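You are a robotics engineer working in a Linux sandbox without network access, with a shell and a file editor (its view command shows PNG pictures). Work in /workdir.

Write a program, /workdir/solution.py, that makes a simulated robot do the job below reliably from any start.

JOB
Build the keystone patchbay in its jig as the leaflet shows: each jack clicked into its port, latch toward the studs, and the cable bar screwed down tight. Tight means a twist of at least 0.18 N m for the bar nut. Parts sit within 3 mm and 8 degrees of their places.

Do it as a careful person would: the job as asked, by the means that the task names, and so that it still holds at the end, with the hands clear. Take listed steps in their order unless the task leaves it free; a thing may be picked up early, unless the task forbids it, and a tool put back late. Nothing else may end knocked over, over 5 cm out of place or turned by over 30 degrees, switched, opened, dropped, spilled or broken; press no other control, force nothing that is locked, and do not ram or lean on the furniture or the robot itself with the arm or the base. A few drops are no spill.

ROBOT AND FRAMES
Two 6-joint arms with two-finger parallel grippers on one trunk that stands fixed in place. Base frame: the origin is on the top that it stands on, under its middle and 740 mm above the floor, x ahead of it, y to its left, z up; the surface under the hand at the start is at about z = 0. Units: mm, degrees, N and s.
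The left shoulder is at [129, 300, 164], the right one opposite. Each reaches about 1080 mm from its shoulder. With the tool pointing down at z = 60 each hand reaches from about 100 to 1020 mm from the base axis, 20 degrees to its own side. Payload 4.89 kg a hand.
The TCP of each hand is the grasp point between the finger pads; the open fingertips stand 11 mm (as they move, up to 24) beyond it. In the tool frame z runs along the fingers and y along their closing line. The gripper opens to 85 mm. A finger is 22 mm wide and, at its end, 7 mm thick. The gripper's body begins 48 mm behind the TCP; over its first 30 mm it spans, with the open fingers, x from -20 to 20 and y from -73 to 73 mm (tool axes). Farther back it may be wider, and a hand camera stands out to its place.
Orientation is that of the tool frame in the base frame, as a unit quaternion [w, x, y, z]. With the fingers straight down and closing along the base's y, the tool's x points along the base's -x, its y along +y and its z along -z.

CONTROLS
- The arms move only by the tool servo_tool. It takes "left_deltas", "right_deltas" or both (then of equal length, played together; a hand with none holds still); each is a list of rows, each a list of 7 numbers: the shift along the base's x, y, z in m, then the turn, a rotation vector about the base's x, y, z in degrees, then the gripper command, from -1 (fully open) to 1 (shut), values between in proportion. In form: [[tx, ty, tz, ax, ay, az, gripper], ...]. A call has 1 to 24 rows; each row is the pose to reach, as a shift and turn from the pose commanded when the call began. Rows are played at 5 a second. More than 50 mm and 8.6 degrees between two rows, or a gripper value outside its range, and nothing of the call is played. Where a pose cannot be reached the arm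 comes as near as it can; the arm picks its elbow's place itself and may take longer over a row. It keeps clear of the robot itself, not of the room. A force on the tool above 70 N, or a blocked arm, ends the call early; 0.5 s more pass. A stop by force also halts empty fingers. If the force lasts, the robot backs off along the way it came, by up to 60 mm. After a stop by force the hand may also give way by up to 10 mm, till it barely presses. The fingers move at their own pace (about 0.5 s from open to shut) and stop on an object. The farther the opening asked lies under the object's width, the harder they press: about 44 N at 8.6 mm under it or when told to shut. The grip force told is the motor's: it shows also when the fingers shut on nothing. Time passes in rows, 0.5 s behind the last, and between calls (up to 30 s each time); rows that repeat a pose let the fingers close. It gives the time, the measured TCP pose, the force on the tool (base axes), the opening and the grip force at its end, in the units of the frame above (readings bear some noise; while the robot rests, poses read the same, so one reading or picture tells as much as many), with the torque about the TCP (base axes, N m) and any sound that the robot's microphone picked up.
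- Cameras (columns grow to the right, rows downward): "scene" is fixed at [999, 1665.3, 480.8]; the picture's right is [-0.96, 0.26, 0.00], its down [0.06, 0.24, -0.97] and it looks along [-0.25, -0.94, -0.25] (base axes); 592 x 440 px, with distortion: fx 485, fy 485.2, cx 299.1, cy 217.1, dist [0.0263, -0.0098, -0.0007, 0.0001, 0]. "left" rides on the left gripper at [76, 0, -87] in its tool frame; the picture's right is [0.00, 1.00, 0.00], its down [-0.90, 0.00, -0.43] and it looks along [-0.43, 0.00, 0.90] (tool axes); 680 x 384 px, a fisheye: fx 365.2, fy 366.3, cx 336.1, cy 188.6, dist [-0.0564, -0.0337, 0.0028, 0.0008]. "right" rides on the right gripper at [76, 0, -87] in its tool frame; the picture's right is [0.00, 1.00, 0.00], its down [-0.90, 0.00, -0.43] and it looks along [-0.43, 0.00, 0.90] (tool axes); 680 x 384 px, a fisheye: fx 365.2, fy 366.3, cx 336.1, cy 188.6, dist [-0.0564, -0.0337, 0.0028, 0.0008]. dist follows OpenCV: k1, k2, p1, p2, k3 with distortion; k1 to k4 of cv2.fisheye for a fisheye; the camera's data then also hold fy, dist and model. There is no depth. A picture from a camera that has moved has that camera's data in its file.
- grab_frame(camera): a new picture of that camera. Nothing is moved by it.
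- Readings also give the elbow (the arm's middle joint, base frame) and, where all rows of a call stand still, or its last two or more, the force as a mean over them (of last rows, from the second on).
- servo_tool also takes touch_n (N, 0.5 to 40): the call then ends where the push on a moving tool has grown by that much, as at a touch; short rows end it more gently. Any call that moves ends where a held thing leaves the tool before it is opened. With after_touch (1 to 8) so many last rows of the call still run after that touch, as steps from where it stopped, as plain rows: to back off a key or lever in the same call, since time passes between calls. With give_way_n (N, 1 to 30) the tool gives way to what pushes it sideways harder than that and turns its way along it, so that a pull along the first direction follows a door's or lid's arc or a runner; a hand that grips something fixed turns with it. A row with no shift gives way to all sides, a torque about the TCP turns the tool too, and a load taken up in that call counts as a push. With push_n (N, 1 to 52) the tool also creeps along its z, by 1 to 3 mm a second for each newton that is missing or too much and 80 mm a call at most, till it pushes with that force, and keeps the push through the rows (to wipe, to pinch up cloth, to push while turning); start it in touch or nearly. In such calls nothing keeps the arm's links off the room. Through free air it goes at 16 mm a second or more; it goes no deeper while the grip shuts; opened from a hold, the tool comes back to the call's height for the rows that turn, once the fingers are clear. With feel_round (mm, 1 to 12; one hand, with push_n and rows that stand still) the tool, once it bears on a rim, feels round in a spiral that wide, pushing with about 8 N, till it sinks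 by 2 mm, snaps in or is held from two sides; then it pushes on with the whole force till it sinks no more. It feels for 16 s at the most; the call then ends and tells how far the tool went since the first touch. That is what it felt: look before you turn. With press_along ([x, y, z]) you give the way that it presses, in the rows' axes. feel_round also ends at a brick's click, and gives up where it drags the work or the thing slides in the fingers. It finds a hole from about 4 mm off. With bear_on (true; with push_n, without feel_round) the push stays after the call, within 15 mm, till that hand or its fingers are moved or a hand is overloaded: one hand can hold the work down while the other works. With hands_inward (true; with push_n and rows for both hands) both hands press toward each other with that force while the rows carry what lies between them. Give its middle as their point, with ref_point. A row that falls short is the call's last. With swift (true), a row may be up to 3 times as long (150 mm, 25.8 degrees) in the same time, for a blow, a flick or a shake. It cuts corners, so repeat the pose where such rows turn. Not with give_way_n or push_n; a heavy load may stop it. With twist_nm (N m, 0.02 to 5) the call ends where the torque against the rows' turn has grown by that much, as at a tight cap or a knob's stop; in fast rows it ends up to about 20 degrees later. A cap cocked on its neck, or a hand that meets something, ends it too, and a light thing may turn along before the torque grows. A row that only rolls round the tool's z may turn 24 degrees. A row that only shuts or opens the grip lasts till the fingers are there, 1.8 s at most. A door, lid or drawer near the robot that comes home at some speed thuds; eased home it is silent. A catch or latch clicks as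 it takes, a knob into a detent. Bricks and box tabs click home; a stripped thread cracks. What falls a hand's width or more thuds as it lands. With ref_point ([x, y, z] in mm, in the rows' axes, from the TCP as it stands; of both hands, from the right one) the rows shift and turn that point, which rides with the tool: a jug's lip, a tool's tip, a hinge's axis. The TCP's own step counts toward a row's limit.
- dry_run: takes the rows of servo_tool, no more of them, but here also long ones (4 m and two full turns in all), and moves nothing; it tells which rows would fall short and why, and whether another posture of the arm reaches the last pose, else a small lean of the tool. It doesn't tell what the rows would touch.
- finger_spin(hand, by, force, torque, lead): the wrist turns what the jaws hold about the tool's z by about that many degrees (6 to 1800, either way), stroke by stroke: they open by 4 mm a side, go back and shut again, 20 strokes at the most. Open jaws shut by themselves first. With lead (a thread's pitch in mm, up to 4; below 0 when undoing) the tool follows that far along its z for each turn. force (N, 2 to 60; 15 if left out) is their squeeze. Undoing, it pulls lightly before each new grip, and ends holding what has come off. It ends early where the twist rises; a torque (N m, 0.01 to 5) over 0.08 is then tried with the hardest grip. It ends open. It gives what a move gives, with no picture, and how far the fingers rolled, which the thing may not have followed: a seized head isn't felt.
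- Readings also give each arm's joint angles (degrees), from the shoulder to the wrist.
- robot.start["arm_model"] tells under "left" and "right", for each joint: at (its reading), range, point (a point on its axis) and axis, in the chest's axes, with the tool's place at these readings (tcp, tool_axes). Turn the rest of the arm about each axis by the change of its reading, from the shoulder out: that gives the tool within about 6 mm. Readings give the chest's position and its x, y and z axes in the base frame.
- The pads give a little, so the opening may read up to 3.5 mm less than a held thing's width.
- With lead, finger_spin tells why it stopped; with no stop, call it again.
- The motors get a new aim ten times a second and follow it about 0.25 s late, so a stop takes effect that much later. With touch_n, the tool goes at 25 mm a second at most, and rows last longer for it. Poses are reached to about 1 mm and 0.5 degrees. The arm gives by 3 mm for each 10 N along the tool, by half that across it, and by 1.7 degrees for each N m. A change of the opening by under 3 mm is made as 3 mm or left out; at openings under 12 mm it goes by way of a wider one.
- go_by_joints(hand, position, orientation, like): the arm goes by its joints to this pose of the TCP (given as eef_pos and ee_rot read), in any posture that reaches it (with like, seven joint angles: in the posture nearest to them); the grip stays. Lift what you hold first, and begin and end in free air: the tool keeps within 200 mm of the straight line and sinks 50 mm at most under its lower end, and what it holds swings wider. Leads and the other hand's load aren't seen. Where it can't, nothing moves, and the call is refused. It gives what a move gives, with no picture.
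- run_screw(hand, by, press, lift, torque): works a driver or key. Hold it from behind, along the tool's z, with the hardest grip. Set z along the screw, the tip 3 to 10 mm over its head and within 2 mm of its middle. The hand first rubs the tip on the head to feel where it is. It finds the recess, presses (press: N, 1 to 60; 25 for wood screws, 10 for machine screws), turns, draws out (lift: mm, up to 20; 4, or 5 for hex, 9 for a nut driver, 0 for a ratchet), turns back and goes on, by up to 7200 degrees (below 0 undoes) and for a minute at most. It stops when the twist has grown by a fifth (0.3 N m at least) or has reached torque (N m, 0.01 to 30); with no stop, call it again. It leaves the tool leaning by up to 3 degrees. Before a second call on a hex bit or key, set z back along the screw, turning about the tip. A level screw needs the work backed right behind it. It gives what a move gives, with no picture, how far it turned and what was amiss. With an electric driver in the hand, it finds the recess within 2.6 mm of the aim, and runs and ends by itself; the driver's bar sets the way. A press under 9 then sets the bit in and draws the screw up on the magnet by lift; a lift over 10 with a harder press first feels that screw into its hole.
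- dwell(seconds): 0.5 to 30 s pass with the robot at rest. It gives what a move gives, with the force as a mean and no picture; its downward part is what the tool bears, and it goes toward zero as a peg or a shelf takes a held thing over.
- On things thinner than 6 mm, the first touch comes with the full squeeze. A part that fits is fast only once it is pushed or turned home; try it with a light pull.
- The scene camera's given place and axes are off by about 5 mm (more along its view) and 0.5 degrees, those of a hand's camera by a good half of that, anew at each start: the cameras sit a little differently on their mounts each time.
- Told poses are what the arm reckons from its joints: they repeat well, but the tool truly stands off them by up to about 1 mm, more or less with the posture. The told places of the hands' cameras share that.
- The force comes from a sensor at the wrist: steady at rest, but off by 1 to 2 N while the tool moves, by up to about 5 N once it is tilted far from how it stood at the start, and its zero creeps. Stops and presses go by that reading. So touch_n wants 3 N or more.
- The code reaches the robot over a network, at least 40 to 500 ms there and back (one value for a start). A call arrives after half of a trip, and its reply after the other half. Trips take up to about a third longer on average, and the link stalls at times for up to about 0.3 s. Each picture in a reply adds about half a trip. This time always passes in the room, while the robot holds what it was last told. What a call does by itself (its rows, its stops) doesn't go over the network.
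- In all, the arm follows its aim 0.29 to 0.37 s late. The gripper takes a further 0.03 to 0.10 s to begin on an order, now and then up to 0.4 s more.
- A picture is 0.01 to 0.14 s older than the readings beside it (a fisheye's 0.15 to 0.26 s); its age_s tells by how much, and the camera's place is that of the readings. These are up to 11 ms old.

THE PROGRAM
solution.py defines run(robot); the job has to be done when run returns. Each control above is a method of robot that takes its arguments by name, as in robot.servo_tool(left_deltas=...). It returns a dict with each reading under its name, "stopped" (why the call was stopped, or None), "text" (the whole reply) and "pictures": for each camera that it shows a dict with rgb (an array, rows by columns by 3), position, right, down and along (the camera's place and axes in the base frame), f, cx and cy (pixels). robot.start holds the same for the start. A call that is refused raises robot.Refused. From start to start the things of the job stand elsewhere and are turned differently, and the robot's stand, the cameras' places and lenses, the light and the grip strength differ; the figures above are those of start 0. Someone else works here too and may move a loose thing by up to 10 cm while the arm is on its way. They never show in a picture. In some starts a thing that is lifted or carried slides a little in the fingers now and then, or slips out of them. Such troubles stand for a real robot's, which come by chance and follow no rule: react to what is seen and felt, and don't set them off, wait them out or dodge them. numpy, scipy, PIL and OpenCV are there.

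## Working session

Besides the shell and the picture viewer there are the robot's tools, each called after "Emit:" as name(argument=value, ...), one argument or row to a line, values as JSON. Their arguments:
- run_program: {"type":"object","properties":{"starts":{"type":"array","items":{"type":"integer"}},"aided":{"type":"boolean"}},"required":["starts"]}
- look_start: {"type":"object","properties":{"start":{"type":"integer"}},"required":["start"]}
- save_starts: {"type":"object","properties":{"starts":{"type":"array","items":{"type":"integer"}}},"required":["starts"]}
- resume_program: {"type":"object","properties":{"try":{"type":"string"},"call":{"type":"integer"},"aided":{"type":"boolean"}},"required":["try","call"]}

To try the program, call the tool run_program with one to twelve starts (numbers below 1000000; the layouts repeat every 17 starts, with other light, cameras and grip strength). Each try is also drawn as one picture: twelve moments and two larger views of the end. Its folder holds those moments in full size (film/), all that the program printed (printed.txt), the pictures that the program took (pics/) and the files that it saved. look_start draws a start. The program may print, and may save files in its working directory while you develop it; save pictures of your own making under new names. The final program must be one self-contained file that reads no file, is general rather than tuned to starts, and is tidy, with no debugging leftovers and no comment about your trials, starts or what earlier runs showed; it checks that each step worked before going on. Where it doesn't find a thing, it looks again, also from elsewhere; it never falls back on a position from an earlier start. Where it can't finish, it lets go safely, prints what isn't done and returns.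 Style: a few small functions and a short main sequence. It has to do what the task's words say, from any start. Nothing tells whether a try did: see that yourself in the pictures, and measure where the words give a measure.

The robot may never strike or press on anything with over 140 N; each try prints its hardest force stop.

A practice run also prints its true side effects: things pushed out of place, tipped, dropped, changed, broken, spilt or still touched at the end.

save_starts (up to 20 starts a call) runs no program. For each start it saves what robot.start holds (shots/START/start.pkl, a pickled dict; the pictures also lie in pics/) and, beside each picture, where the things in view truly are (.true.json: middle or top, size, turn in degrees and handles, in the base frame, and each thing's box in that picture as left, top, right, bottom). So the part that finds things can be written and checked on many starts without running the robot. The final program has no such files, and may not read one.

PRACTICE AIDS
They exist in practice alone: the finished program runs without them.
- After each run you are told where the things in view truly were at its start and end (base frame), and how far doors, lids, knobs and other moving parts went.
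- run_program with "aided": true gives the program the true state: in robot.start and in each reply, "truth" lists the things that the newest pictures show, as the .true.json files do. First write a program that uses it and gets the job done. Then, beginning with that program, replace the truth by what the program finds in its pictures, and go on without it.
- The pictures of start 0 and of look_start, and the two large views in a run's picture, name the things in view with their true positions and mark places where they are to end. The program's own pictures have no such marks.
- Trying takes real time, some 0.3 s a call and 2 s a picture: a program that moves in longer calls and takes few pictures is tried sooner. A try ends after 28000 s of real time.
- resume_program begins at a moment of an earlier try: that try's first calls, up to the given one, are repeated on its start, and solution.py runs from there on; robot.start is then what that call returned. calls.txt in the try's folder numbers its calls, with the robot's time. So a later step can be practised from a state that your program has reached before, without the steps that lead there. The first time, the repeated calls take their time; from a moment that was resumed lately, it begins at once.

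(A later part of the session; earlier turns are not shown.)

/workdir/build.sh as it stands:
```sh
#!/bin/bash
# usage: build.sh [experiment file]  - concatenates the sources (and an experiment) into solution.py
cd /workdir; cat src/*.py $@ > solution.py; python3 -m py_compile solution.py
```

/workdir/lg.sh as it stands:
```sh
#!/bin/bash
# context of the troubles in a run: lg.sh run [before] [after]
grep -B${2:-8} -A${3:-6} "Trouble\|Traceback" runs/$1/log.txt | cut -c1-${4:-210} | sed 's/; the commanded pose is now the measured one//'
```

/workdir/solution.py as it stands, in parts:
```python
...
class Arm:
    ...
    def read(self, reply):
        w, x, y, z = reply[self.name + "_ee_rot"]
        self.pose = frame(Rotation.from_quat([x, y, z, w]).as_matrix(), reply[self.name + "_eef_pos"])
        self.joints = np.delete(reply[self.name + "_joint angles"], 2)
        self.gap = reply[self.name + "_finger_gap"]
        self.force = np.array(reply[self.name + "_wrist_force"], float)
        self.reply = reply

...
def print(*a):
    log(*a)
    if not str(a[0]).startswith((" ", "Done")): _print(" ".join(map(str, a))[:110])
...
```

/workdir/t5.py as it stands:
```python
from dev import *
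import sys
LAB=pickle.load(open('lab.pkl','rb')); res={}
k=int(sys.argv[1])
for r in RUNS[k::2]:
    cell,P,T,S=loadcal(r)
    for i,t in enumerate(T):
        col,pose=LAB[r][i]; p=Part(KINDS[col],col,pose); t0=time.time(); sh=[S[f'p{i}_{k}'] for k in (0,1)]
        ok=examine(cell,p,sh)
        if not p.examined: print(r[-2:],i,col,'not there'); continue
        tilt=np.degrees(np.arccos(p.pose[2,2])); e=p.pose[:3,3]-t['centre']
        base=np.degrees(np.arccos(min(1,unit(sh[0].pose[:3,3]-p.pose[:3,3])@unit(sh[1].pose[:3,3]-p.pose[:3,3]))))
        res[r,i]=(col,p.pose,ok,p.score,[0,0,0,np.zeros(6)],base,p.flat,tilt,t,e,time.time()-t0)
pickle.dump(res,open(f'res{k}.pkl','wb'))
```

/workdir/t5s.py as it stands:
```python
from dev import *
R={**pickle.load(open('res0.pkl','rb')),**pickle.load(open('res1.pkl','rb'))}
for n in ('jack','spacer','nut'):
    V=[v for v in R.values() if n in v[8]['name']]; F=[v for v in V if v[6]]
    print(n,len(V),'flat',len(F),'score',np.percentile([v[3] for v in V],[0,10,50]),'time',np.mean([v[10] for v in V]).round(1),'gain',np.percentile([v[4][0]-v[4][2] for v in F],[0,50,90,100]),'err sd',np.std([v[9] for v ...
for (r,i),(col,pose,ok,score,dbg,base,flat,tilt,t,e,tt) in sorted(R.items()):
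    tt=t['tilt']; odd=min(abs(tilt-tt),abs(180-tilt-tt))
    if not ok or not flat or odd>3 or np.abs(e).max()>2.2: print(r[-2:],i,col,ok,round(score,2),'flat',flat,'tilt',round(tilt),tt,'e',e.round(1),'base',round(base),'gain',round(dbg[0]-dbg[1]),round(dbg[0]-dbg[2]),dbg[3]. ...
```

```bash
cd /workdir; export OMP_NUM_THREADS=1; grep -l Traceback runs/04[3-9]*/log.txt runs/05*/log.txt; head -c 1500 layouts.txt; cat t_leaf.py | head -30; (python3 t5.py 0 > t50.txt 2>&1 & python3 t5.py 1 > t51.txt 2>&1; wait); cat t50.txt t51.txt; python3 t5s.py
```

```text
runs/044_start47/log.txt
== start 0 [385.7, 452.4, 280.2] [383.7, 59.0, 281.6] [ 999.  1665.3  480.8]
   bar nut            [61.0, 75.0, 8.0] loc [381. -25.] yaw -117.0 rel 18.0 tilt 0 [26.0, 26.0, 15.0]
   bar nut            [293.0, 158.0, 16.0] loc [158.  81.] yaw -115.0 rel 20.0 tilt 0 [26.0, 26.0, 15.0]
   cable bar          [390.0, 284.0, 23.0] loc [ 1. 60.] yaw -135.0 rel 0.0 tilt 0 [240.0, 18.0, 5.0]
   keystone panel     [298.0, 376.0, 35.0] loc [  1. -70.] yaw -135.0 rel 0.0 tilt 0 [254.0, 54.0, 54.0]
   panel jack         [120.0, 207.0, 18.0] loc [246. -76.] yaw -83.0 rel 52.0 tilt 90 
   panel jack         [163.0, 263.0, 17.0] loc [176. -86.] yaw -110.0 rel 25.0 tilt 90 
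   panel jack         [219.0, 56.0, 17.0] loc [283. 100.] yaw 55.0 rel -170.0 tilt 90 
   panel jack         [372.0, 555.0, 17.0] loc [-178. -144.] yaw -169.0 rel -34.0 tilt 90 
   panel jack         [488.0, 252.0, 17.0] loc [-46. 152.] yaw 98.0 rel -127.0 tilt 90 
   panel jack         [499.0, 678.0, 9.0] loc [-355. -141.] yaw 4.0 rel 139.0 tilt 90 
   panel jack         [529.0, 639.0, 13.0] loc [-349.  -93.] yaw 45.0 rel -180.0 tilt 109 
   panel jack         [583.0, 533.0, 17.0] loc [-312.   21.] yaw -146.0 rel -11.0 tilt 90 
   patchbay kit board [348.0, 327.0, 10.0] loc [0. 0.] yaw -135.0 rel 0.0 tilt 0 [680.0, 340.0, 20.0]
   patchbay leaflet   [535.0, 99.0, 133.0] loc [ 29. 293.] yaw -136.0 rel -1.0 tilt 0 [420.0, 193.0, 265.0]
   spacer tube        [469.0, 469.0, 25.0] loc [-186.  -15.] yaw -79.0 rel 56.0 tilt 0 [1from dev import *
ims=[]
for d in sorted(glob.glob('runs/047_*')):
    cell,S=loadtry(d,400,400); best=None
    L=cell.panel@shift(0,262)@turn(X,-35)
    g=np.stack(np.meshgrid(np.arange(-260,260,1.1),[0],np.arange(330,0,-1.1),indexing='ij'),-1)[:,0].transpose(1,0,2)
    pts=carry(L,g)
    for c,s in S.items():
        rgb,seen=s.top_view(pts); n=unit(s.pose[:3,3]-pts[200,236]); 
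        q=seen[100:].mean()**2*max(-n@L[:3,1],0)/np.linalg.norm(s.pose[:3,3]-pts[200,236])
        if best is None or q>best[0]: best=q,rgb
    ims.append(best[1])
tile(ims,3,'v/leaf.png')
19 3 yellow not there
27 0 blue not there
jack 110 flat 106 score [0. 0. 0.] time 3.8 gain [0. 0. 0. 0.] err sd [0.55 0.63 0.18] [1.34 1.79 1.9 ]
spacer 28 flat 28 score [0. 0. 0.] time 0.9 gain [0. 0. 0. 0.] err sd [0.58 0.56 0.  ] [1.62 1.5  0.1 ]
nut 25 flat 25 score [0. 0. 0.] time 1.6 gain [0. 0. 0. 0.] err sd [0.42 0.51 0.2 ] [1.21 1.59 1.4 ]
17 10 red True 0.0 flat False tilt 111 109 e [-0.2 -0.3 -0. ] base 43 gain 0 0 [0. 0. 0. 0. 0. 0.]
21 11 red True 0.0 flat False tilt 109 107 e [-0.9 -0.7  0.2] base 44 gain 0 0 [0. 0. 0. 0. 0. 0.]
19 0 green True 0.0 flat False tilt 109 108 e [-0.1  1.  -0.4] base 36 gain 0 0 [0. 0. 0. 0. 0. 0.]
28 11 blue True 0.0 flat False tilt 102 100 e [-0.7 -1.4 -2. ] base 45 gain 0 0 [0. 0. 0. 0. 0. 0.]
```

```bash
cd /workdir; grep -A30 Traceback runs/044_start47/log.txt | tail -8; python3 - <<'E'
p='src/a_geometry.py'; s=open(p).read()
doc='''"""Build the keystone patchbay: eight jacks, two spacers, the cable bar and its two nuts, in the leaflet's order.

The hand cameras find the panel and the parts by laying their shapes over the pictures. Each part is brought to its
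seat in as few holds as will do, fitted by feel and checked. Lengths are in mm, angles in degrees, poses 4 x 4.
"""
'''
open(p,'w').write(doc+s)
E
awk 'length>120{print FILENAME": "FNR}' src/*.py; ./build.sh dbg.py; wc -l solution.py
```

```text
    self.read(self.robot.servo_tool(**{self.name + "_deltas": self.rows(poses)}, **options))
              ~~~~~~~~~~~~~~~~~~~~~^^^^^^^^^^^^^^^^^^^^^^^^^^^^^^^^^^^^^^^^^^^^^^^^^^^^^^^^
  File "solution.py", line 1675, in call
    try: out = getattr(s.r, n)(**k)
               ~~~~~~~~~~~~~~~^^^^^
           ~~~~~~~~~~~~^^
1802 solution.py
```

Emit:
run_program(
  starts=[92,93,94,95,96,97,98,99,100,101,102,103],
)

```text
start 92: the program ran to its end; ended at 1523 s after 830 calls; force stops 0; side effects: none; picture: runs/051_start92/film.png
truly, at the start (base frame, mm): spacer tube middle [372.0, 522.0, 25.0], turned -16.0 degrees; spacer tube middle [525.0, 573.0, 17.0], turned -119.0 degrees; cable bar middle [355.0, 249.0, 23.0], turned -135.0 degrees; panel jack middle [560.0, 379.0, 17.0], turned -145.0 degrees; panel jack middle [235.0, 78.0, 17.0], turned 169.0 degrees; panel jack middle [494.0, 256.0, 17.0], turned 55.0 degrees; panel jack middle [331.0, 140.0, 17.0], turned 129.0 degrees; panel jack middle [367.0, 352.0, 17.0], turned -151.0 degrees; panel jack middle [477.0, 338.0, 17.0], turned -168.0 degrees; panel jack middle [64.0, 65.0, 17.0], turned -124.0 degrees; panel jack middle [136.0, 332.0, 17.0], turned -55.0 degrees; bar nut middle [101.0, 163.0, 16.0], turned -65.0 degrees; bar nut middle [406.0, 197.0, 16.0], turned -13.0 degrees; patchbay leaflet middle [520.0, 87.0, 133.0], turned -132.0 degrees; blue network lead middle [532.0, 713.0, 3.0]; white network lead middle [581.0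, 665.0, 3.0]
truly, at the end (base frame, mm): spacer tube middle [197.0, 253.0, 34.0], turned -158.0 degrees; cable bar middle [273.0, 329.0, 53.0], turned -135.0 degrees; panel jack middle [321.0, 401.0, 25.0], turned -135.0 degrees; panel jack middle [304.0, 384.0, 24.0], turned -135.0 degrees; panel jack middle [287.0, 367.0, 25.0], turned -135.0 degrees; panel jack middle [202.0, 282.0, 25.0], turned -135.0 degrees; panel jack middle [253.0, 333.0, 25.0], turned -136.0 degrees; panel jack middle [236.0, 316.0, 24.0], turned -135.0 degrees; panel jack middle [219.0, 299.0, 25.0], turned -135.0 degrees; panel jack middle [270.0, 350.0, 25.0], turned -135.0 degrees; bar nut middle [197.0, 254.0, 63.0], turned 71.0 degrees; bar nut middle [349.0, 406.0, 63.0], turned -177.0 degrees
Trouble with the green jack in port 4: the left arm was stopped in row 4 (left hand): the held thing left the 
sim 1523.4 real 2961 calls 830

start 93: the program ran to its end; ended at 1835 s after 1004 calls; force stops 0; side effects: none; picture: runs/051_start93/film.png
truly, at the start (base frame, mm): spacer tube middle [339.0, 493.0, 25.0], turned -113.0 degrees; spacer tube middle [243.0, 449.0, 25.0], turned 143.0 degrees; cable bar middle [390.0, 284.0, 23.0], turned -135.0 degrees; panel jack middle [564.0, 545.0, 17.0], turned 68.0 degrees; panel jack middle [77.0, 69.0, 9.0], turned -116.0 degrees; panel jack middle [532.0, 322.0, 17.0], turned 8.0 degrees; panel jack middle [51.0, 228.0, 17.0], turned 131.0 degrees; panel jack middle [538.0, 478.0, 17.0], turned 129.0 degrees; panel jack middle [463.0, 460.0, 17.0], turned -151.0 degrees; panel jack middle [258.0, 218.0, 17.0], turned 87.0 degrees; panel jack middle [230.0, 122.0, 17.0], turned -90.0 degrees; bar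 nut middle [182.0, 98.0, 16.0], turned -24.0 degrees; bar nut middle [155.0, 286.0, 16.0], turned 74.0 degrees; patchbay leaflet middle [575.0, 146.0, 133.0], turned -137.0 degrees; keystone panel middle [298.0, 376.0, 35.0], turned -135.0 degrees; patchbay kit board middle [348.0, 327.0, 10.0], turned -135.0 degrees
truly, at the end (base frame, mm): spacer tube middle [384.0, 441.0, 34.0], turned -123.0 degrees; cable bar middle [308.0, 365.0, 53.0], turned -135.0 degrees; panel jack middle [356.0, 437.0, 25.0], turned -135.0 degrees; panel jack middle [339.0, 420.0, 24.0], turned -135.0 degrees; panel jack middle [254.0, 335.0, 24.0], turned -135.0 degrees; panel jack middle [237.0, 318.0, 25.0], turned -134.0 degrees; panel jack middle [288.0, 369.0, 25.0], turned -136.0 degrees; panel jack middle [271.0, 352.0, 25.0], turned -135.0 degrees; panel jack middle [322.0, 403.0, 25.0], turned -135.0 degrees; panel jack middle [305.0, 386.0, 24.0], turned -135.0 degrees; bar nut middle [232.0, 289.0, 63.0], turned 139.0 degrees; bar nut middle [384.0, 442.0, 63.0], turned -100.0 degrees
Trouble with the orange jack in port 7: the right arm was stopped in row 5 (right hand): the held thing left t
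Trouble with the orange jack in port 7: the right arm did not get through: stopped in row 4 (right hand): the 
Trouble with the red jack in port 6: the left arm did not get through: stopped in row 12 (left hand): the held
sim 1835.3 real 3346 calls 1004

start 94: the program ran to its end; ended at 1772 s after 806 calls; force stops 0; side effects: none; picture: runs/051_start94/film.png
truly, at the start (base frame, mm): spacer tube middle [598.0, 365.0, 25.0], turned -76.0 degrees; spacer tube middle [515.0, 478.0, 25.0], turned -64.0 degrees; cable bar middle [390.0, 284.0, 23.0], turned -135.0 degrees; panel jack middle [556.0, 378.0, 17.0], turned 127.0 degrees; panel jack middle [125.0, 259.0, 17.0], turned 2.0 degrees; panel jack middle [502.0, 343.0, 17.0], turned 77.0 degrees; panel jack middle [249.0, 55.0, 17.0], turned -69.0 degrees; panel jack middle [419.0, 387.0, 17.0], turned 151.0 degrees; panel jack middle [388.0, 523.0, 17.0], turned -103.0 degrees; panel jack middle [230.0, 156.0, 17.0], turned 136.0 degrees; panel jack middle [156.0, 124.0, 17.0], turned 5.0 degrees; bar nut middle [377.0, 197.0, 16.0], turned 117.0 degrees; bar nut middle [327.0, 149.0, 16.0], turned -47.0 degrees; patchbay leaflet middle [537.0, 105.0, 133.0], turned -135.0 degrees; blue network lead middle [567.0, 749.0, 3.0]; white network lead middle [616.0, 700.0, 3.0]
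truly, at the end (base frame, mm): spacer tube middle [233.0, 290.0, 34.0], turned -54.0 degrees; spacer tube middle [385.0, 442.0, 34.0], turned -52.0 degrees; cable bar middle [309.0, 366.0, 53.0], turned -135.0 degrees; panel jack middle [356.0, 438.0, 24.0], turned -135.0 degrees; panel jack middle [340.0, 421.0, 25.0], turned -135.0 degrees; panel jack middle [323.0, 404.0, 24.0], turned -135.0 degrees; panel jack middle [238.0, 319.0, 25.0], turned -134.0 degrees; panel jack middle [289.0, 370.0, 25.0], turned -134.0 degrees; panel jack middle [272.0, 353.0, 25.0], turned -135.0 degrees; panel jack middle [255.0, 336.0, 25.0], turned -135.0 degrees; panel jack middle [306.0, 387.0, 25.0], turned -135.0 degrees; bar nut middle [385.0, 443.0, 63.0], turned -52.0 degrees; bar nut middle [233.0, 290.0, 63.0], turned 116.0 degrees
sim 1771.6 real 3363 calls 806

start 95: the program ran to its end; ended at 1718 s after 851 calls; force stops 0; side effects: none; picture: runs/051_start95/film.png
truly, at the start (base frame, mm): spacer tube middle [388.0, 346.0, 25.0], turned 36.0 degrees; spacer tube middle [378.0, 542.0, 25.0], turned 145.0 degrees; cable bar middle [355.0, 249.0, 23.0], turned -135.0 degrees; panel jack middle [577.0, 497.0, 17.0], turned -22.0 degrees; panel jack middle [142.0, 0.0, 17.0], turned -174.0 degrees; panel jack middle [546.0, 461.0, 17.0], turned -143.0 degrees; panel jack middle [185.0, 373.0, 17.0], turned 25.0 degrees; panel jack middle [498.0, 466.0, 17.0], turned 84.0 degrees; panel jack middle [344.0, 516.0, 17.0], turned -82.0 degrees; panel jack middle [85.0, 242.0, 17.0], turned -33.0 degrees; panel jack middle [364.0, 185.0, 17.0], turned 47.0 degrees; bar nut middle [-14.0, 195.0, 16.0], turned 10.0 degrees; bar nut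 middle [204.0, 187.0, 16.0], turned 164.0 degrees; patchbay leaflet middle [516.0, 77.0, 133.0], turned -133.0 degrees; blue network lead middle [532.0, 713.0, 3.0]; white network lead middle [581.0, 665.0, 3.0]
truly, at the end (base frame, mm): spacer tube middle [350.0, 406.0, 34.0], turned 53.0 degrees; spacer tube middle [198.0, 254.0, 34.0], turned 159.0 degrees; cable bar middle [274.0, 330.0, 53.0], turned -135.0 degrees; panel jack middle [321.0, 402.0, 25.0], turned -134.0 degrees; panel jack middle [304.0, 385.0, 24.0], turned -134.0 degrees; panel jack middle [219.0, 300.0, 25.0], turned -135.0 degrees; panel jack middle [270.0, 351.0, 25.0], turned -135.0 degrees; panel jack middle [253.0, 334.0, 25.0], turned -136.0 degrees; panel jack middle [236.0, 317.0, 25.0], turned -135.0 degrees; panel jack middle [287.0, 368.0, 25.0], turned -135.0 degrees; panel jack middle [202.0, 283.0, 25.0], turned -135.0 degrees; bar nut middle [197.0, 254.0, 63.0], turned 143.0 degrees; bar nut middle [350.0, 407.0, 63.0], turned -52.0 degrees
Trouble with the white jack in port 5: the right arm did not get through: stopped in row 10 (right hand): the 
sim 1718.1 real 3233 calls 851

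start 96: the program ran to its end; ended at 1869 s after 818 calls; force stops 0; side effects: none; picture: runs/051_start96/film.png
truly, at the start (base frame, mm): spacer tube middle [605.0, 479.0, 25.0], turned -25.0 degrees; spacer tube middle [453.0, 538.0, 25.0], turned -31.0 degrees; cable bar middle [390.0, 284.0, 23.0], turned -135.0 degrees; panel jack middle [547.0, 617.0, 16.0], turned 59.0 degrees; panel jack middle [424.0, 191.0, 17.0], turned 12.0 degrees; panel jack middle [410.0, 590.0, 17.0], turned 154.0 degrees; panel jack middle [49.0, 86.0, 9.0], turned 159.0 degrees; panel jack middle [307.0, 299.0, 17.0], turned 4.0 degrees; panel jack middle [393.0, 504.0, 17.0], turned -96.0 degrees; panel jack middle [224.0, 388.0, 17.0], turned -64.0 degrees; panel jack middle [125.0, 200.0, 17.0], turned 91.0 degrees; bar nut middle [257.0, 412.0, 16.0], turned -48.0 degrees; bar nut middle [216.0, 177.0, 16.0], turned -59.0 degrees; patchbay leaflet middle [537.0, 106.0, 133.0], turned -133.0 degrees; keystone panel middle [298.0, 376.0, 35.0], turned -135.0 degrees; patchbay kit board middle [348.0, 327.0, 10.0], turned -135.0 degrees
truly, at the end (base frame, mm): spacer tube middle [232.0, 289.0, 34.0], turned -36.0 degrees; spacer tube middle [385.0, 442.0, 34.0], turned -45.0 degrees; cable bar middle [308.0, 366.0, 53.0], turned -135.0 degrees; panel jack middle [339.0, 420.0, 24.0], turned -136.0 degrees; panel jack middle [356.0, 437.0, 25.0], turned -135.0 degrees; panel jack middle [254.0, 335.0, 24.0], turned -135.0 degrees; panel jack middle [237.0, 318.0, 24.0], turned -135.0 degrees; panel jack middle [288.0, 369.0, 24.0], turned -135.0 degrees; panel jack middle [271.0, 352.0, 24.0], turned -135.0 degrees; panel jack middle [322.0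, 403.0, 24.0], turned -134.0 degrees; panel jack middle [305.0, 386.0, 24.0], turned -135.0 degrees; bar nut middle [384.0, 442.0, 63.0], turned 95.0 degrees; bar nut middle [232.0, 289.0, 63.0], turned 105.0 degrees
Trouble with the nut on stud 1: the yellow nut is not in the fingers as it should be.
sim 1869.2 real 3360 calls 818

start 97: the program ran to its end; ended at 2046 s after 984 calls; force stops 0; side effects: none; picture: runs/051_start97/film.png
truly, at the start (base frame, mm): spacer tube middle [523.0, 467.0, 25.0], turned 146.0 degrees; spacer tube middle [627.0, 419.0, 25.0], turned 139.0 degrees; cable bar middle [390.0, 284.0, 23.0], turned -135.0 degrees; panel jack middle [457.0, 535.0, 18.0], turned -45.0 degrees; panel jack middle [193.0, 366.0, 17.0], turned -92.0 degrees; panel jack middle [606.0, 372.0, 17.0], turned -46.0 degrees; panel jack middle [316.0, 268.0, 17.0], turned 96.0 degrees; panel jack middle [504.0, 323.0, 17.0], turned 87.0 degrees; panel jack middle [586.0, 550.0, 17.0], turned 56.0 degrees; panel jack middle [287.0, 76.0, 17.0], turned 151.0 degrees; panel jack middle [190.0, 200.0, 17.0], turned -165.0 degrees; bar nut middle [462.0, 271.0, 16.0], turned -135.0 degrees; bar nut middle [264.0, 180.0, 16.0], turned -43.0 degrees; patchbay leaflet middle [556.0, 136.0, 133.0], turned -135.0 degrees; white network lead middle [616.0, 700.0, 3.0]; keystone panel middle [298.0, 376.0, 35.0], turned -135.0 degrees
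truly, at the end (base frame, mm): spacer tube middle [383.0, 442.0, 34.0], turned 160.0 degrees; spacer tube middle [231.0, 289.0, 34.0], turned 107.0 degrees; cable bar middle [308.0, 366.0, 53.0], turned -135.0 degrees; panel jack middle [355.0, 437.0, 24.0], turned -134.0 degrees; panel jack middle [338.0, 420.0, 24.0], turned -134.0 degrees; panel jack middle [321.0, 403.0, 25.0], turned -135.0 degrees; panel jack middle [304.0, 386.0, 24.0], turned -135.0 degrees; panel jack middle [287.0, 369.0, 24.0], turned -137.0 degrees; panel jack middle [270.0, 352.0, 25.0], turned -135.0 degrees; panel jack middle [254.0, 335.0, 25.0], turned -135.0 degrees; panel jack middle [237.0, 318.0, 25.0], turned -134.0 degrees; bar nut middle [384.0, 442.0, 63.0], turned 52.0 degrees; bar nut middle [232.0, 289.0, 63.0], turned 138.0 degrees
Trouble with the orange jack in port 3: the left arm was stopped in row 5 (left hand): the held thing left the
Trouble with the green jack in port 4: the right arm did not get through: stopped in row 19 (right hand): the 
Trouble with the white jack in port 5: the right arm was stopped in row 4 (right hand): the held thing left th
Trouble with the white jack in port 5: the white jack has slid in the fingers.
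sim 2045.9 real 3716 calls 984

start 98: the program ran to its end; ended at 1663 s after 798 calls; force stops 0; side effects: none; picture: runs/051_start98/film.png
truly, at the start (base frame, mm): spacer tube middle [495.0, 300.0, 25.0], turned 66.0 degrees; spacer tube middle [373.0, 165.0, 25.0], turned 39.0 degrees; cable bar middle [355.0, 249.0, 23.0], turned -135.0 degrees; panel jack middle [422.0, 370.0, 17.0], turned 68.0 degrees; panel jack middle [154.0, -21.0, 17.0], turned -166.0 degrees; panel jack middle [419.0, 432.0, 17.0], turned -44.0 degrees; panel jack middle [87.0, 257.0, 17.0], turned 173.0 degrees; panel jack middle [458.0, 614.0, 17.0], turned 77.0 degrees; panel jack middle [571.0, 444.0, 17.0], turned 78.0 degrees; panel jack middle [155.0, 87.0, 17.0], turned -116.0 degrees; panel jack middle [164.0, 154.0, 17.0], turned -152.0 degrees; bar nut middle [116.0, 96.0, 16.0], turned 101.0 degrees; bar nut middle [212.0, 375.0, 16.0], turned -53.0 degrees; patchbay leaflet middle [500.0, 70.0, 133.0], turned -133.0 degrees; white network lead middle [581.0, 665.0, 3.0]; blue network lead middle [532.0, 713.0, 3.0]
truly, at the end (base frame, mm): spacer tube middle [350.0, 409.0, 34.0], turned 71.0 degrees; spacer tube middle [198.0, 255.0, 34.0], turned 78.0 degrees; cable bar middle [274.0, 332.0, 53.0], turned -135.0 degrees; panel jack middle [321.0, 403.0, 24.0], turned -135.0 degrees; panel jack middle [304.0, 386.0, 25.0], turned -135.0 degrees; panel jack middle [287.0, 369.0, 24.0], turned -134.0 degrees; panel jack middle [271.0, 352.0, 25.0], turned -135.0 degrees; panel jack middle [254.0, 335.0, 24.0], turned -135.0 degrees; panel jack middle [237.0, 318.0, 25.0], turned -135.0 degrees; panel jack middle [220.0, 301.0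, 25.0], turned -135.0 degrees; panel jack middle [203.0, 284.0, 25.0], turned -134.0 degrees; bar nut middle [198.0, 255.0, 63.0], turned -126.0 degrees; bar nut middle [350.0, 409.0, 63.0], turned 88.0 degrees
sim 1662.8 real 3055 calls 798

start 99: the program ran to its end; ended at 1496 s after 784 calls; force stops 0; side effects: none; picture: runs/051_start99/film.png
truly, at the start (base frame, mm): spacer tube middle [355.0, 165.0, 25.0], turned -54.0 degrees; spacer tube middle [363.0, 209.0, 25.0], turned 32.0 degrees; cable bar middle [355.0, 249.0, 23.0], turned -135.0 degrees; panel jack middle [405.0, 438.0, 17.0], turned -155.0 degrees; panel jack middle [140.0, 325.0, 17.0], turned 166.0 degrees; panel jack middle [448.0, 402.0, 17.0], turned -167.0 degrees; panel jack middle [157.0, 104.0, 17.0], turned 135.0 degrees; panel jack middle [531.0, 526.0, 17.0], turned -175.0 degrees; panel jack middle [658.0, 504.0, 9.0], turned 124.0 degrees; panel jack middle [139.0, 170.0, 18.0], turned 45.0 degrees; panel jack middle [204.0, 167.0, 17.0], turned -143.0 degrees; bar nut middle [81.0, 58.0, 16.0], turned 48.0 degrees; bar nut middle [317.0, 113.0, 16.0], turned 176.0 degrees; patchbay leaflet middle [510.0, 94.0, 133.0], turned -135.0 degrees; keystone panel middle [263.0, 341.0, 35.0], turned -135.0 degrees; white network lead middle [580.0, 665.0, 3.0]
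truly, at the end (base frame, mm): spacer tube middle [195.0, 254.0, 34.0], turned -39.0 degrees; cable bar middle [272.0, 330.0, 53.0], turned -135.0 degrees; panel jack middle [320.0, 401.0, 24.0], turned -135.0 degrees; panel jack middle [303.0, 384.0, 24.0], turned -135.0 degrees; panel jack middle [286.0, 367.0, 25.0], turned -135.0 degrees; panel jack middle [201.0, 283.0, 24.0], turned -135.0 degrees; panel jack middle [252.0, 333.0, 24.0], turned -136.0 degrees; panel jack middle [235.0, 316.0, 24.0], turned -135.0 degrees; panel jack middle [218.0, 300.0, 24.0], turned -135.0 degrees; panel jack middle [269.0, 350.0, 24.0], turned -135.0 degrees; bar nut middle [196.0, 254.0, 63.0], turned -179.0 degrees; bar nut middle [349.0, 406.0, 63.0], turned 2.0 degrees
Trouble with the red jack in port 6: the left arm did not get through: stopped in row 17 (left hand): the held
sim 1495.7 real 2837 calls 784

start 100: the program ran to its end; ended at 1893 s after 866 calls; force stops 0; side effects: none; picture: runs/051_start100/film.png
truly, at the start (base frame, mm): spacer tube middle [603.0, 513.0, 25.0], turned -87.0 degrees; spacer tube middle [445.0, 453.0, 25.0], turned 71.0 degrees; cable bar middle [390.0, 284.0, 23.0], turned -135.0 degrees; panel jack middle [229.0, 426.0, 17.0], turned -128.0 degrees; panel jack middle [293.0, 91.0, 17.0], turned 22.0 degrees; panel jack middle [647.0, 497.0, 17.0], turned -19.0 degrees; panel jack middle [36.0, 228.0, 17.0], turned -73.0 degrees; panel jack middle [411.0, 567.0, 17.0], turned -13.0 degrees; panel jack middle [419.0, 492.0, 17.0], turned 112.0 degrees; panel jack middle [310.0, 289.0, 17.0], turned -117.0 degrees; panel jack middle [127.0, 194.0, 17.0], turned -30.0 degrees; bar nut middle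 [333.0, 127.0, 16.0], turned 154.0 degrees; bar nut middle [63.0, 73.0, 8.0], turned -13.0 degrees; patchbay leaflet middle [540.0, 109.0, 133.0], turned -134.0 degrees; patchbay kit board middle [348.0, 327.0, 10.0], turned -135.0 degrees; keystone panel middle [298.0, 376.0, 35.0], turned -135.0 degrees
truly, at the end (base frame, mm): cable bar middle [309.0, 365.0, 53.0], turned -135.0 degrees; panel jack middle [356.0, 437.0, 24.0], turned -135.0 degrees; panel jack middle [339.0, 420.0, 24.0], turned -135.0 degrees; panel jack middle [254.0, 335.0, 25.0], turned -135.0 degrees; panel jack middle [237.0, 318.0, 25.0], turned -135.0 degrees; panel jack middle [288.0, 369.0, 25.0], turned -136.0 degrees; panel jack middle [271.0, 352.0, 25.0], turned -135.0 degrees; panel jack middle [322.0, 403.0, 25.0], turned -135.0 degrees; panel jack middle [305.0, 386.0, 25.0], turned -135.0 degrees; bar nut middle [384.0, 443.0, 63.0], turned -32.0 degrees; bar nut middle [232.0, 290.0, 63.0], turned 127.0 degrees
Trouble with the orange jack in port 3: the orange jack is not in the fingers as it should be.
sim 1892.4 real 3360 calls 866

start 101: the program ran to its end; ended at 1597 s after 788 calls; force stops 0; side effects: none; picture: runs/051_start101/film.png
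truly, at the start (base frame, mm): spacer tube middle [433.0, 624.0, 25.0], turned -124.0 degrees; spacer tube middle [306.0, 497.0, 25.0], turned -43.0 degrees; cable bar middle [390.0, 284.0, 23.0], turned -135.0 degrees; panel jack middle [525.0, 602.0, 17.0], turned -153.0 degrees; panel jack middle [216.0, 224.0, 17.0], turned 162.0 degrees; panel jack middle [530.0, 496.0, 17.0], turned 60.0 degrees; panel jack middle [163.0, 263.0, 17.0], turned -19.0 degrees; panel jack middle [640.0, 409.0, 17.0], turned 28.0 degrees; panel jack middle [584.0, 503.0, 17.0], turned -60.0 degrees; panel jack middle [243.0, 71.0, 17.0], turned -29.0 degrees; panel jack middle [298.0, 90.0, 17.0], turned -51.0 degrees; bar nut middle [52.0, 70.0, 8.0], turned -64.0 degrees; bar nut middle [383.0, 167.0, 16.0], turned -36.0 degrees; patchbay leaflet middle [566.0, 134.0, 133.0], turned -137.0 degrees; white network lead middle [616.0, 700.0, 3.0]; blue network lead middle [567.0, 749.0, 3.0]
truly, at the end (base frame, mm): cable bar middle [307.0, 365.0, 53.0], turned -135.0 degrees; panel jack middle [355.0, 436.0, 24.0], turned -134.0 degrees; panel jack middle [338.0, 419.0, 24.0], turned -134.0 degrees; panel jack middle [321.0, 402.0, 24.0], turned -135.0 degrees; panel jack middle [304.0, 385.0, 24.0], turned -136.0 degrees; panel jack middle [287.0, 368.0, 24.0], turned -135.0 degrees; panel jack middle [270.0, 351.0, 24.0], turned -135.0 degrees; panel jack middle [253.0, 334.0, 24.0], turned -135.0 degrees; panel jack middle [236.0, 317.0, 24.0], turned -135.0 degrees; bar nut middle [231.0, 288.0, 63.0], turned 69.0 degrees; bar nut middle [384.0, 441.0, 63.0], turned 158.0 degrees
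sim 1596.5 real 2981 calls 788

start 102: the program ran to its end; ended at 1595 s after 850 calls; force stops 0; side effects: none; picture: runs/051_start102/film.png
truly, at the start (base frame, mm): spacer tube middle [469.0, 469.0, 25.0], turned -79.0 degrees; spacer tube middle [534.0, 310.0, 25.0], turned -91.0 degrees; cable bar middle [390.0, 284.0, 23.0], turned -135.0 degrees; panel jack middle [372.0, 555.0, 17.0], turned -169.0 degrees; panel jack middle [488.0, 252.0, 17.0], turned 98.0 degrees; panel jack middle [583.0, 533.0, 17.0], turned -146.0 degrees; panel jack middle [219.0, 56.0, 17.0], turned 55.0 degrees; panel jack middle [499.0, 678.0, 9.0], turned 4.0 degrees; panel jack middle [529.0, 639.0, 13.0], turned 45.0 degrees; panel jack middle [163.0, 263.0, 17.0], turned -110.0 degrees; panel jack middle [120.0, 207.0, 18.0], turned -83.0 degrees; bar nut middle [293.0, 158.0, 16.0], turned -115.0 degrees; bar nut middle [61.0, 75.0, 8.0], turned -117.0 degrees; patchbay leaflet middle [535.0, 99.0, 133.0], turned -136.0 degrees; blue network lead middle [567.0, 749.0, 3.0]; patchbay kit board middle [348.0, 327.0, 10.0], turned -135.0 degrees
truly, at the end (base frame, mm): cable bar middle [306.0, 365.0, 53.0], turned -135.0 degrees; panel jack middle [355.0, 436.0, 24.0], turned -135.0 degrees; panel jack middle [338.0, 419.0, 25.0], turned -135.0 degrees; panel jack middle [253.0, 335.0, 25.0], turned -135.0 degrees; panel jack middle [236.0, 317.0, 24.0], turned -135.0 degrees; panel jack middle [287.0, 368.0, 25.0], turned -136.0 degrees; panel jack middle [270.0, 351.0, 25.0], turned -135.0 degrees; panel jack middle [320.0, 403.0, 25.0], turned -135.0 degrees; panel jack middle [304.0, 386.0, 25.0], turned -135.0 degrees; bar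 nut middle [383.0, 442.0, 63.0], turned 79.0 degrees; bar nut middle [231.0, 289.0, 63.0], turned 21.0 degrees
sim 1594.5 real 3079 calls 850

start 103: the program ran to its end; ended at 1624 s after 903 calls; force stops 0; side effects: none; picture: runs/051_start103/film.png
truly, at the start (base frame, mm): spacer tube middle [630.0, 632.0, 17.0], turned -116.0 degrees; spacer tube middle [544.0, 359.0, 25.0], turned -26.0 degrees; cable bar middle [390.0, 284.0, 23.0], turned -135.0 degrees; panel jack middle [619.0, 479.0, 17.0], turned 107.0 degrees; panel jack middle [37.0, 90.0, 9.0], turned 56.0 degrees; panel jack middle [397.0, 522.0, 17.0], turned 61.0 degrees; panel jack middle [170.0, 102.0, 17.0], turned -10.0 degrees; panel jack middle [456.0, 505.0, 17.0], turned 54.0 degrees; panel jack middle [485.0, 465.0, 17.0], turned 92.0 degrees; panel jack middle [226.0, 45.0, 17.0], turned -169.0 degrees; panel jack middle [103.0, 272.0, 17.0], turned -12.0 degrees; bar nut middle [366.0, 148.0, 16.0], turned 156.0 degrees; bar nut middle [223.0, 210.0, 16.0], turned 148.0 degrees; patchbay leaflet middle [539.0, 112.0, 133.0], turned -135.0 degrees; white network lead middle [616.0, 700.0, 3.0]; blue network lead middle [567.0, 749.0, 3.0]
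truly, at the end (base frame, mm): spacer tube middle [231.0, 289.0, 34.0], turned -104.0 degrees; spacer tube middle [384.0, 442.0, 34.0], turned -21.0 degrees; cable bar middle [308.0, 366.0, 53.0], turned -135.0 degrees; panel jack middle [356.0, 436.0, 24.0], turned -134.0 degrees; panel jack middle [339.0, 419.0, 24.0], turned -135.0 degrees; panel jack middle [322.0, 403.0, 24.0], turned -135.0 degrees; panel jack middle [237.0, 318.0, 25.0], turned -135.0 degrees; panel jack middle [288.0, 369.0, 25.0], turned -135.0 degrees; panel jack middle [271.0, 352.0, 24.0], turned -134.0 degrees; panel jack middle [254.0, 335.0, 25.0], turned -135.0 degrees; panel jack middle [305.0, 386.0, 25.0], turned -135.0 degrees; bar nut middle [232.0, 289.0, 63.0], turned -38.0 degrees; bar nut middle [385.0, 442.0, 63.0], turned -15.0 degrees
Trouble with the blue jack in port 1: the blue jack is not in the fingers as it should be.
Trouble with the orange jack in port 3: the left arm did not get through: stopped in row 6 (left hand): the he
Trouble with the orange jack in port 3: the left arm did not get through: stopped in row 7 (left hand): the he
sim 1624.4 real 3070 calls 903
```

```bash
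cd /workdir; for d in runs/051_start*; do echo "$d done=$(grep -c 'Done:' $d/log.txt) notdone=$(grep -c 'Not done' $d/log.txt) tight=$(grep -c 'finger' $d/log.txt) troubles=$(grep -c Trouble $d/log.txt) left=$(grep Trouble $d/log.txt | grep -c 'held thing left') thuds=$(grep -ci thud $d/log.txt) snaps=$(grep -ci snap $d/log.txt)"; done; ./lg.sh 051_start96 14 10 230; ./lg.sh 051_start100 8 8 200
```

```text
runs/051_start100 done=13 notdone=0 tight=3 troubles=1 left=0 thuds=0 snaps=8
runs/051_start101 done=13 notdone=0 tight=2 troubles=0 left=0 thuds=0 snaps=8
runs/051_start102 done=13 notdone=0 tight=2 troubles=0 left=0 thuds=0 snaps=8
runs/051_start103 done=13 notdone=0 tight=3 troubles=3 left=2 thuds=0 snaps=8
runs/051_start92 done=13 notdone=0 tight=2 troubles=1 left=1 thuds=0 snaps=8
runs/051_start93 done=13 notdone=0 tight=2 troubles=3 left=3 thuds=0 snaps=8
runs/051_start94 done=13 notdone=0 tight=2 troubles=0 left=0 thuds=0 snaps=8
runs/051_start95 done=13 notdone=0 tight=2 troubles=1 left=1 thuds=0 snaps=8
runs/051_start96 done=13 notdone=0 tight=3 troubles=1 left=0 thuds=0 snaps=8
runs/051_start97 done=13 notdone=0 tight=3 troubles=4 left=3 thuds=0 snaps=8
runs/051_start98 done=13 notdone=0 tight=2 troubles=0 left=0 thuds=0 snaps=8
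runs/051_start99 done=13 notdone=0 tight=2 troubles=1 left=1 thuds=0 snaps=8
 607   1374  held gap 18.0 
 607   1374  seen_at [ 0.2 -0.2  0.  -0.   0.   0.7] 
 611   1379  held gap 18.0 
 611   1379  seen_at [ 0.1 -0.1  0.  -0.   0.   0.1] 
 611   1379  panel [ 1.4 -1.5 -0.  -0.  -0.  -0.2] [298.7 375.7]
 614   1386    servo_ {'touch_n': 7} z 76.1 F [-0.7, -0.1, -0.3] Tz 0.02 gap 18.0 
 615   1389    servo_ {'touch_n': 10} z 71.4 F [-1.9, -1.5, 6.7] Tz 0.0 gap 18.0 
 618   1393  panel [-0.5  0.3 -0.  -0.   0.   0.2] [298.2 376. ]
 618   1393  Done: the cable bar on the spacers.
 618   1393  LOCATE the nut on stud 1
 625   1408  examine yellow True [  2.5 -53.8  15.6] flat 
 625   1408  MOVE yellow right [  2.5 -53.8  15.6] -> [-90.   72.   15.6] lean 0 0 width 26.2 
 630   1423  seen_at [ 0.1  0.1  0.   0.  -0.   0. ] 
 632   1429    servo_ {'touch_n': 6} z 35.9 F [-1.2, -1.5, 0.8] Tz 0.01 gap 41.9 
 635   1435  Trouble with the nut on stud 1: the yellow nut is not in the fingers as it should be.
 635   1435  LOCATE the nut on stud 1
 642   1449  examine yellow False [  2.3 -53.9  15.6] flat 
 649   1464  spotted [('white', 562, 374, 0.61), ('yellow', -69, -66, 0.94), ('yellow', 195, 85, 0.87), ('white', 122, -105, 0.56)]
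 655   1474  examine yellow True [-70.  -66.1  15.5] flat 
 655   1474  MOVE yellow left [-70.  -66.1  15.5] -> seat lean 0 0 width 26.2 
 663   1498  seen_at [-0.1 -0.4 -0.  -0.   0.   0. ] 
 665   1504    servo_ {'touch_n': 6} z 42.4 F [0.0, -0.9, 0.3] Tz 0.01 gap 42.5 
 667   1505  held gap 25.7 
 667   1505  seen_at [0. 0. 0. 0. 0. 0.] 
 671   1510  held gap 25.7 
 158    335    servo_ {'touch_n': 5} z 55.9 F [-0.8, 1.4, -0.5] Tz 0.0 gap 24.8 touch
 159    338    servo_ {'touch_n': 22} z 47.2 F [-0.5, 0.2, 0.3] Tz 0.04 gap 24.8 touch heard: snap
 161    342  Done: the blue jack in port 2.
 161    342  LOCATE the orange jack in port 3
 167    350  examine orange True [54.1 68.6 16.1] flat 
 167    350  MOVE orange left [54.1 68.6 16.1] -> [-45.   72.   23.7] lean 45 45 width 24.6 
 171    360  seen_at [-0.4  0.2  0.  -0.   0.  -0.1] 
 173    366    servo_ {'touch_n': 6} z 34.8 F [-1.2, 1.2, 0.8] Tz 0.14 gap 40.7 
 176    372  Trouble with the orange jack in port 3: the orange jack is not in the fingers as it should be.
 176    372  LOCATE the orange jack in port 3
 182    380  examine orange False [54.1 68.5 16.1] flat 
 188    390  spotted [('white', -1, 128, 0.0), ('green', 252, 7, 0.97), ('red', -170, 3, 0.97), ('white', -213, -56, 0.97), ('green', 292, -83, 0.97), ('orange', -329, 160, 0.96), ('yellow', 379, 46, 
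 194    402  examine orange True [-36.1  84.1  16.1] flat 
 194    402  MOVE orange right [-36.1  84.1  16.1] -> [ -0.  -66.   16.1] lean 0 0 width 31.4 
 202    434  seen_at [ 0.4  1.   0.  -0.  -0.   0.1] 
 204    440    servo_ {'touch_n': 6} z 36.3 F [-0.1, 1.2, 0.1] Tz 0.02 gap 47.1 
 210    452    servo_ {'touch_n': 4} z 36.1 F [0.0, 0.6, -0.8] Tz 0.02 gap 31.5 touch
```

View /workdir/runs/051_start100/film.png

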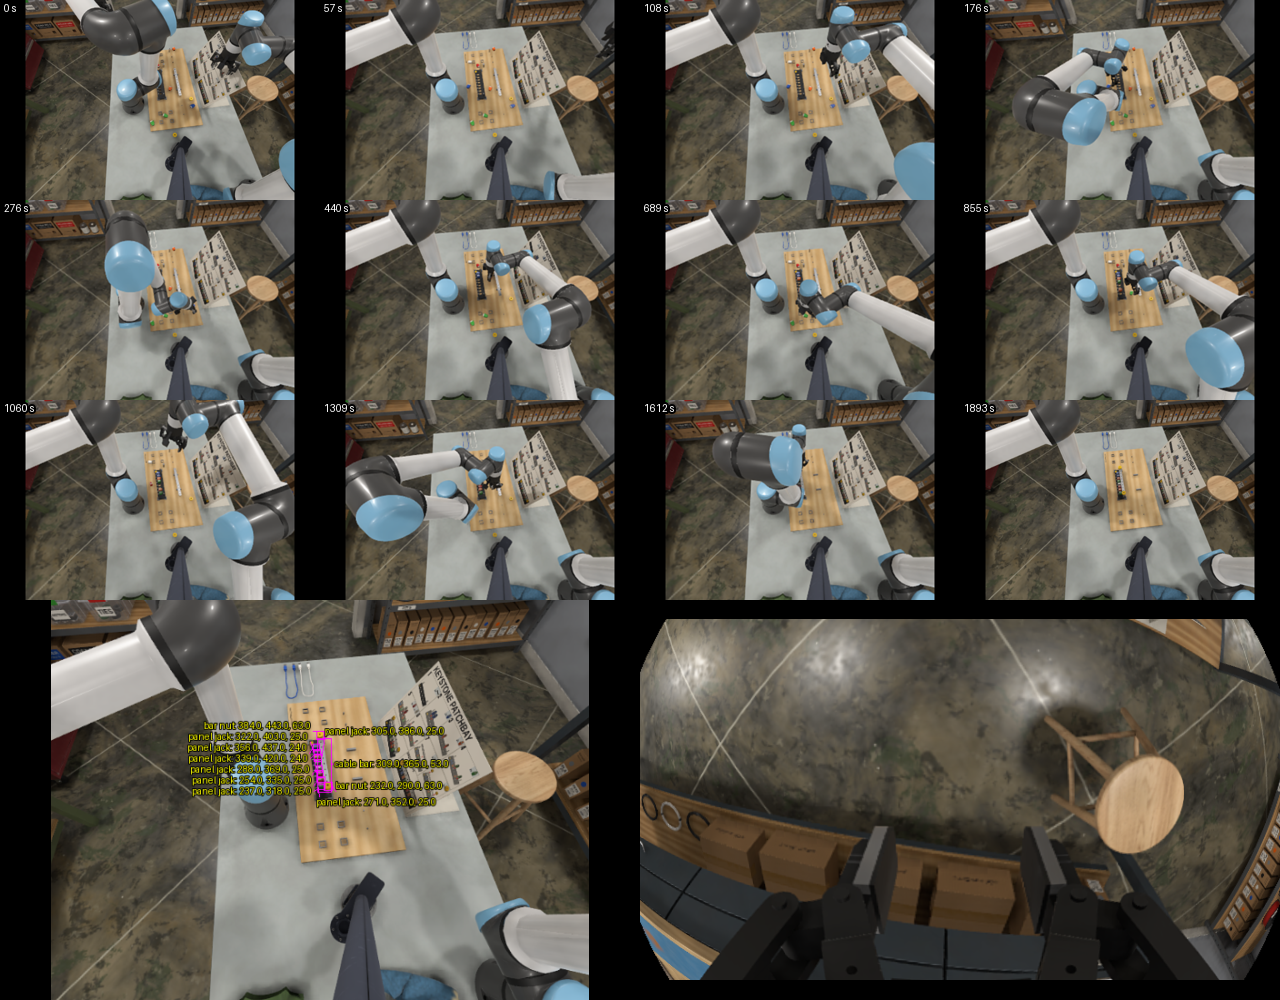

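```bash
cd /workdir; grep -h "finger" runs/051_start{96,97,100,103}/log.txt | grep torque | cut -c1-230; cp -r src src_v8; ./build.sh; wc -l solution.py; grep -n "open(\|pickle\|truth\|\.true\|import " solution.py; grep -n "#" solution.py | grep -v "# ------"; python3 - <<'E'
import ast,re
s=open('solution.py').read(); t=ast.parse(s)
names=[n.name for n in ast.walk(t) if isinstance(n,(ast.FunctionDef,ast.ClassDef))]
for n in t.body:
    if isinstance(n,ast.Assign):
        names+=[x.id for tg in n.targets for x in ast.walk(tg) if isinstance(x,ast.Name)]
print('unused:',[n for n in names if len(re.findall(r'\b'+n+r'\b',s))<2])
E
```

```text
 729   1654    finger {'hand': 'left', 'by': 180, 'force': 20, 'torque': 0.35, 'lead': 1.0} z 89.7 F [0.0, -1.1, 0.6] Tz 0.01 gap 37.2 the twist at the wrist rose to the torque asked for
 812   1855    finger {'hand': 'right', 'by': 180, 'force': 20, 'torque': 0.35, 'lead': 1.0} z 83.6 F [-0.8, 0.0, 1.0] Tz 0.0 gap 38.1 the twist at the wrist rose to the torque asked for
 887   1842    finger {'hand': 'left', 'by': 180, 'force': 20, 'torque': 0.35, 'lead': 1.0} z 81.5 F [-0.1, -0.3, -0.6] Tz -0.02 gap 36.8 the twist at the wrist rose to the torque asked for
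 978   2032    finger {'hand': 'left', 'by': 180, 'force': 20, 'torque': 0.35, 'lead': 1.0} z 81.4 F [0.2, 0.2, -0.2] Tz -0.01 gap 38.0 the twist at the wrist rose to the torque asked for
 755   1637    finger {'hand': 'left', 'by': 180, 'force': 20, 'torque': 0.35, 'lead': 1.0} z 83.8 F [-2.0, 0.3, -1.5] Tz 0.0 gap 37.3 the twist at the wrist rose to the torque asked for
 860   1877    finger {'hand': 'right', 'by': 180, 'force': 20, 'torque': 0.35, 'lead': 1.0} z 81.8 F [-0.5, 1.0, -0.8] Tz 0.03 gap 36.1 the twist at the wrist rose to the torque asked for
 817   1462    finger {'hand': 'left', 'by': 180, 'force': 20, 'torque': 0.35, 'lead': 1.0} z 81.3 F [-0.7, -1.2, 1.6] Tz 0.0 gap 36.0 the twist at the wrist rose to the torque asked for
 897   1612    finger {'hand': 'left', 'by': 180, 'force': 20, 'torque': 0.35, 'lead': 1.0} z 82.8 F [-0.3, -0.6, 0.7] Tz 0.0 gap 37.2 the twist at the wrist rose to the torque asked for
1720 solution.py
6:import collections
7:import contextlib
8:import functools
9:import itertools
11:import cv2
12:import numpy as np
13:from scipy import linalg, ndimage
14:from scipy.sparse import csgraph
15:from scipy.spatial.transform import Rotation
1373:    def into_the_open(self):
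1396:            move = Planner(cell, other, seat, cramped=True).into_the_open()
181:# A jack's z runs from its nose to its cap, and its y points to the latch.
206:# The panel's frame lies on the table under its middle: x from port 1 to port 8, y toward the studs.
910:# Hue, its tolerance and the least saturation of each colour, in a picture balanced by the board's wood.
1073:                paint[paint == BODY] = OTHER  # Standing steel mirrors the ground.
1217:# Number of moves, number of spots tried, and the cost of a plan found before that makes this search needless.
unused: ['__str__']
```

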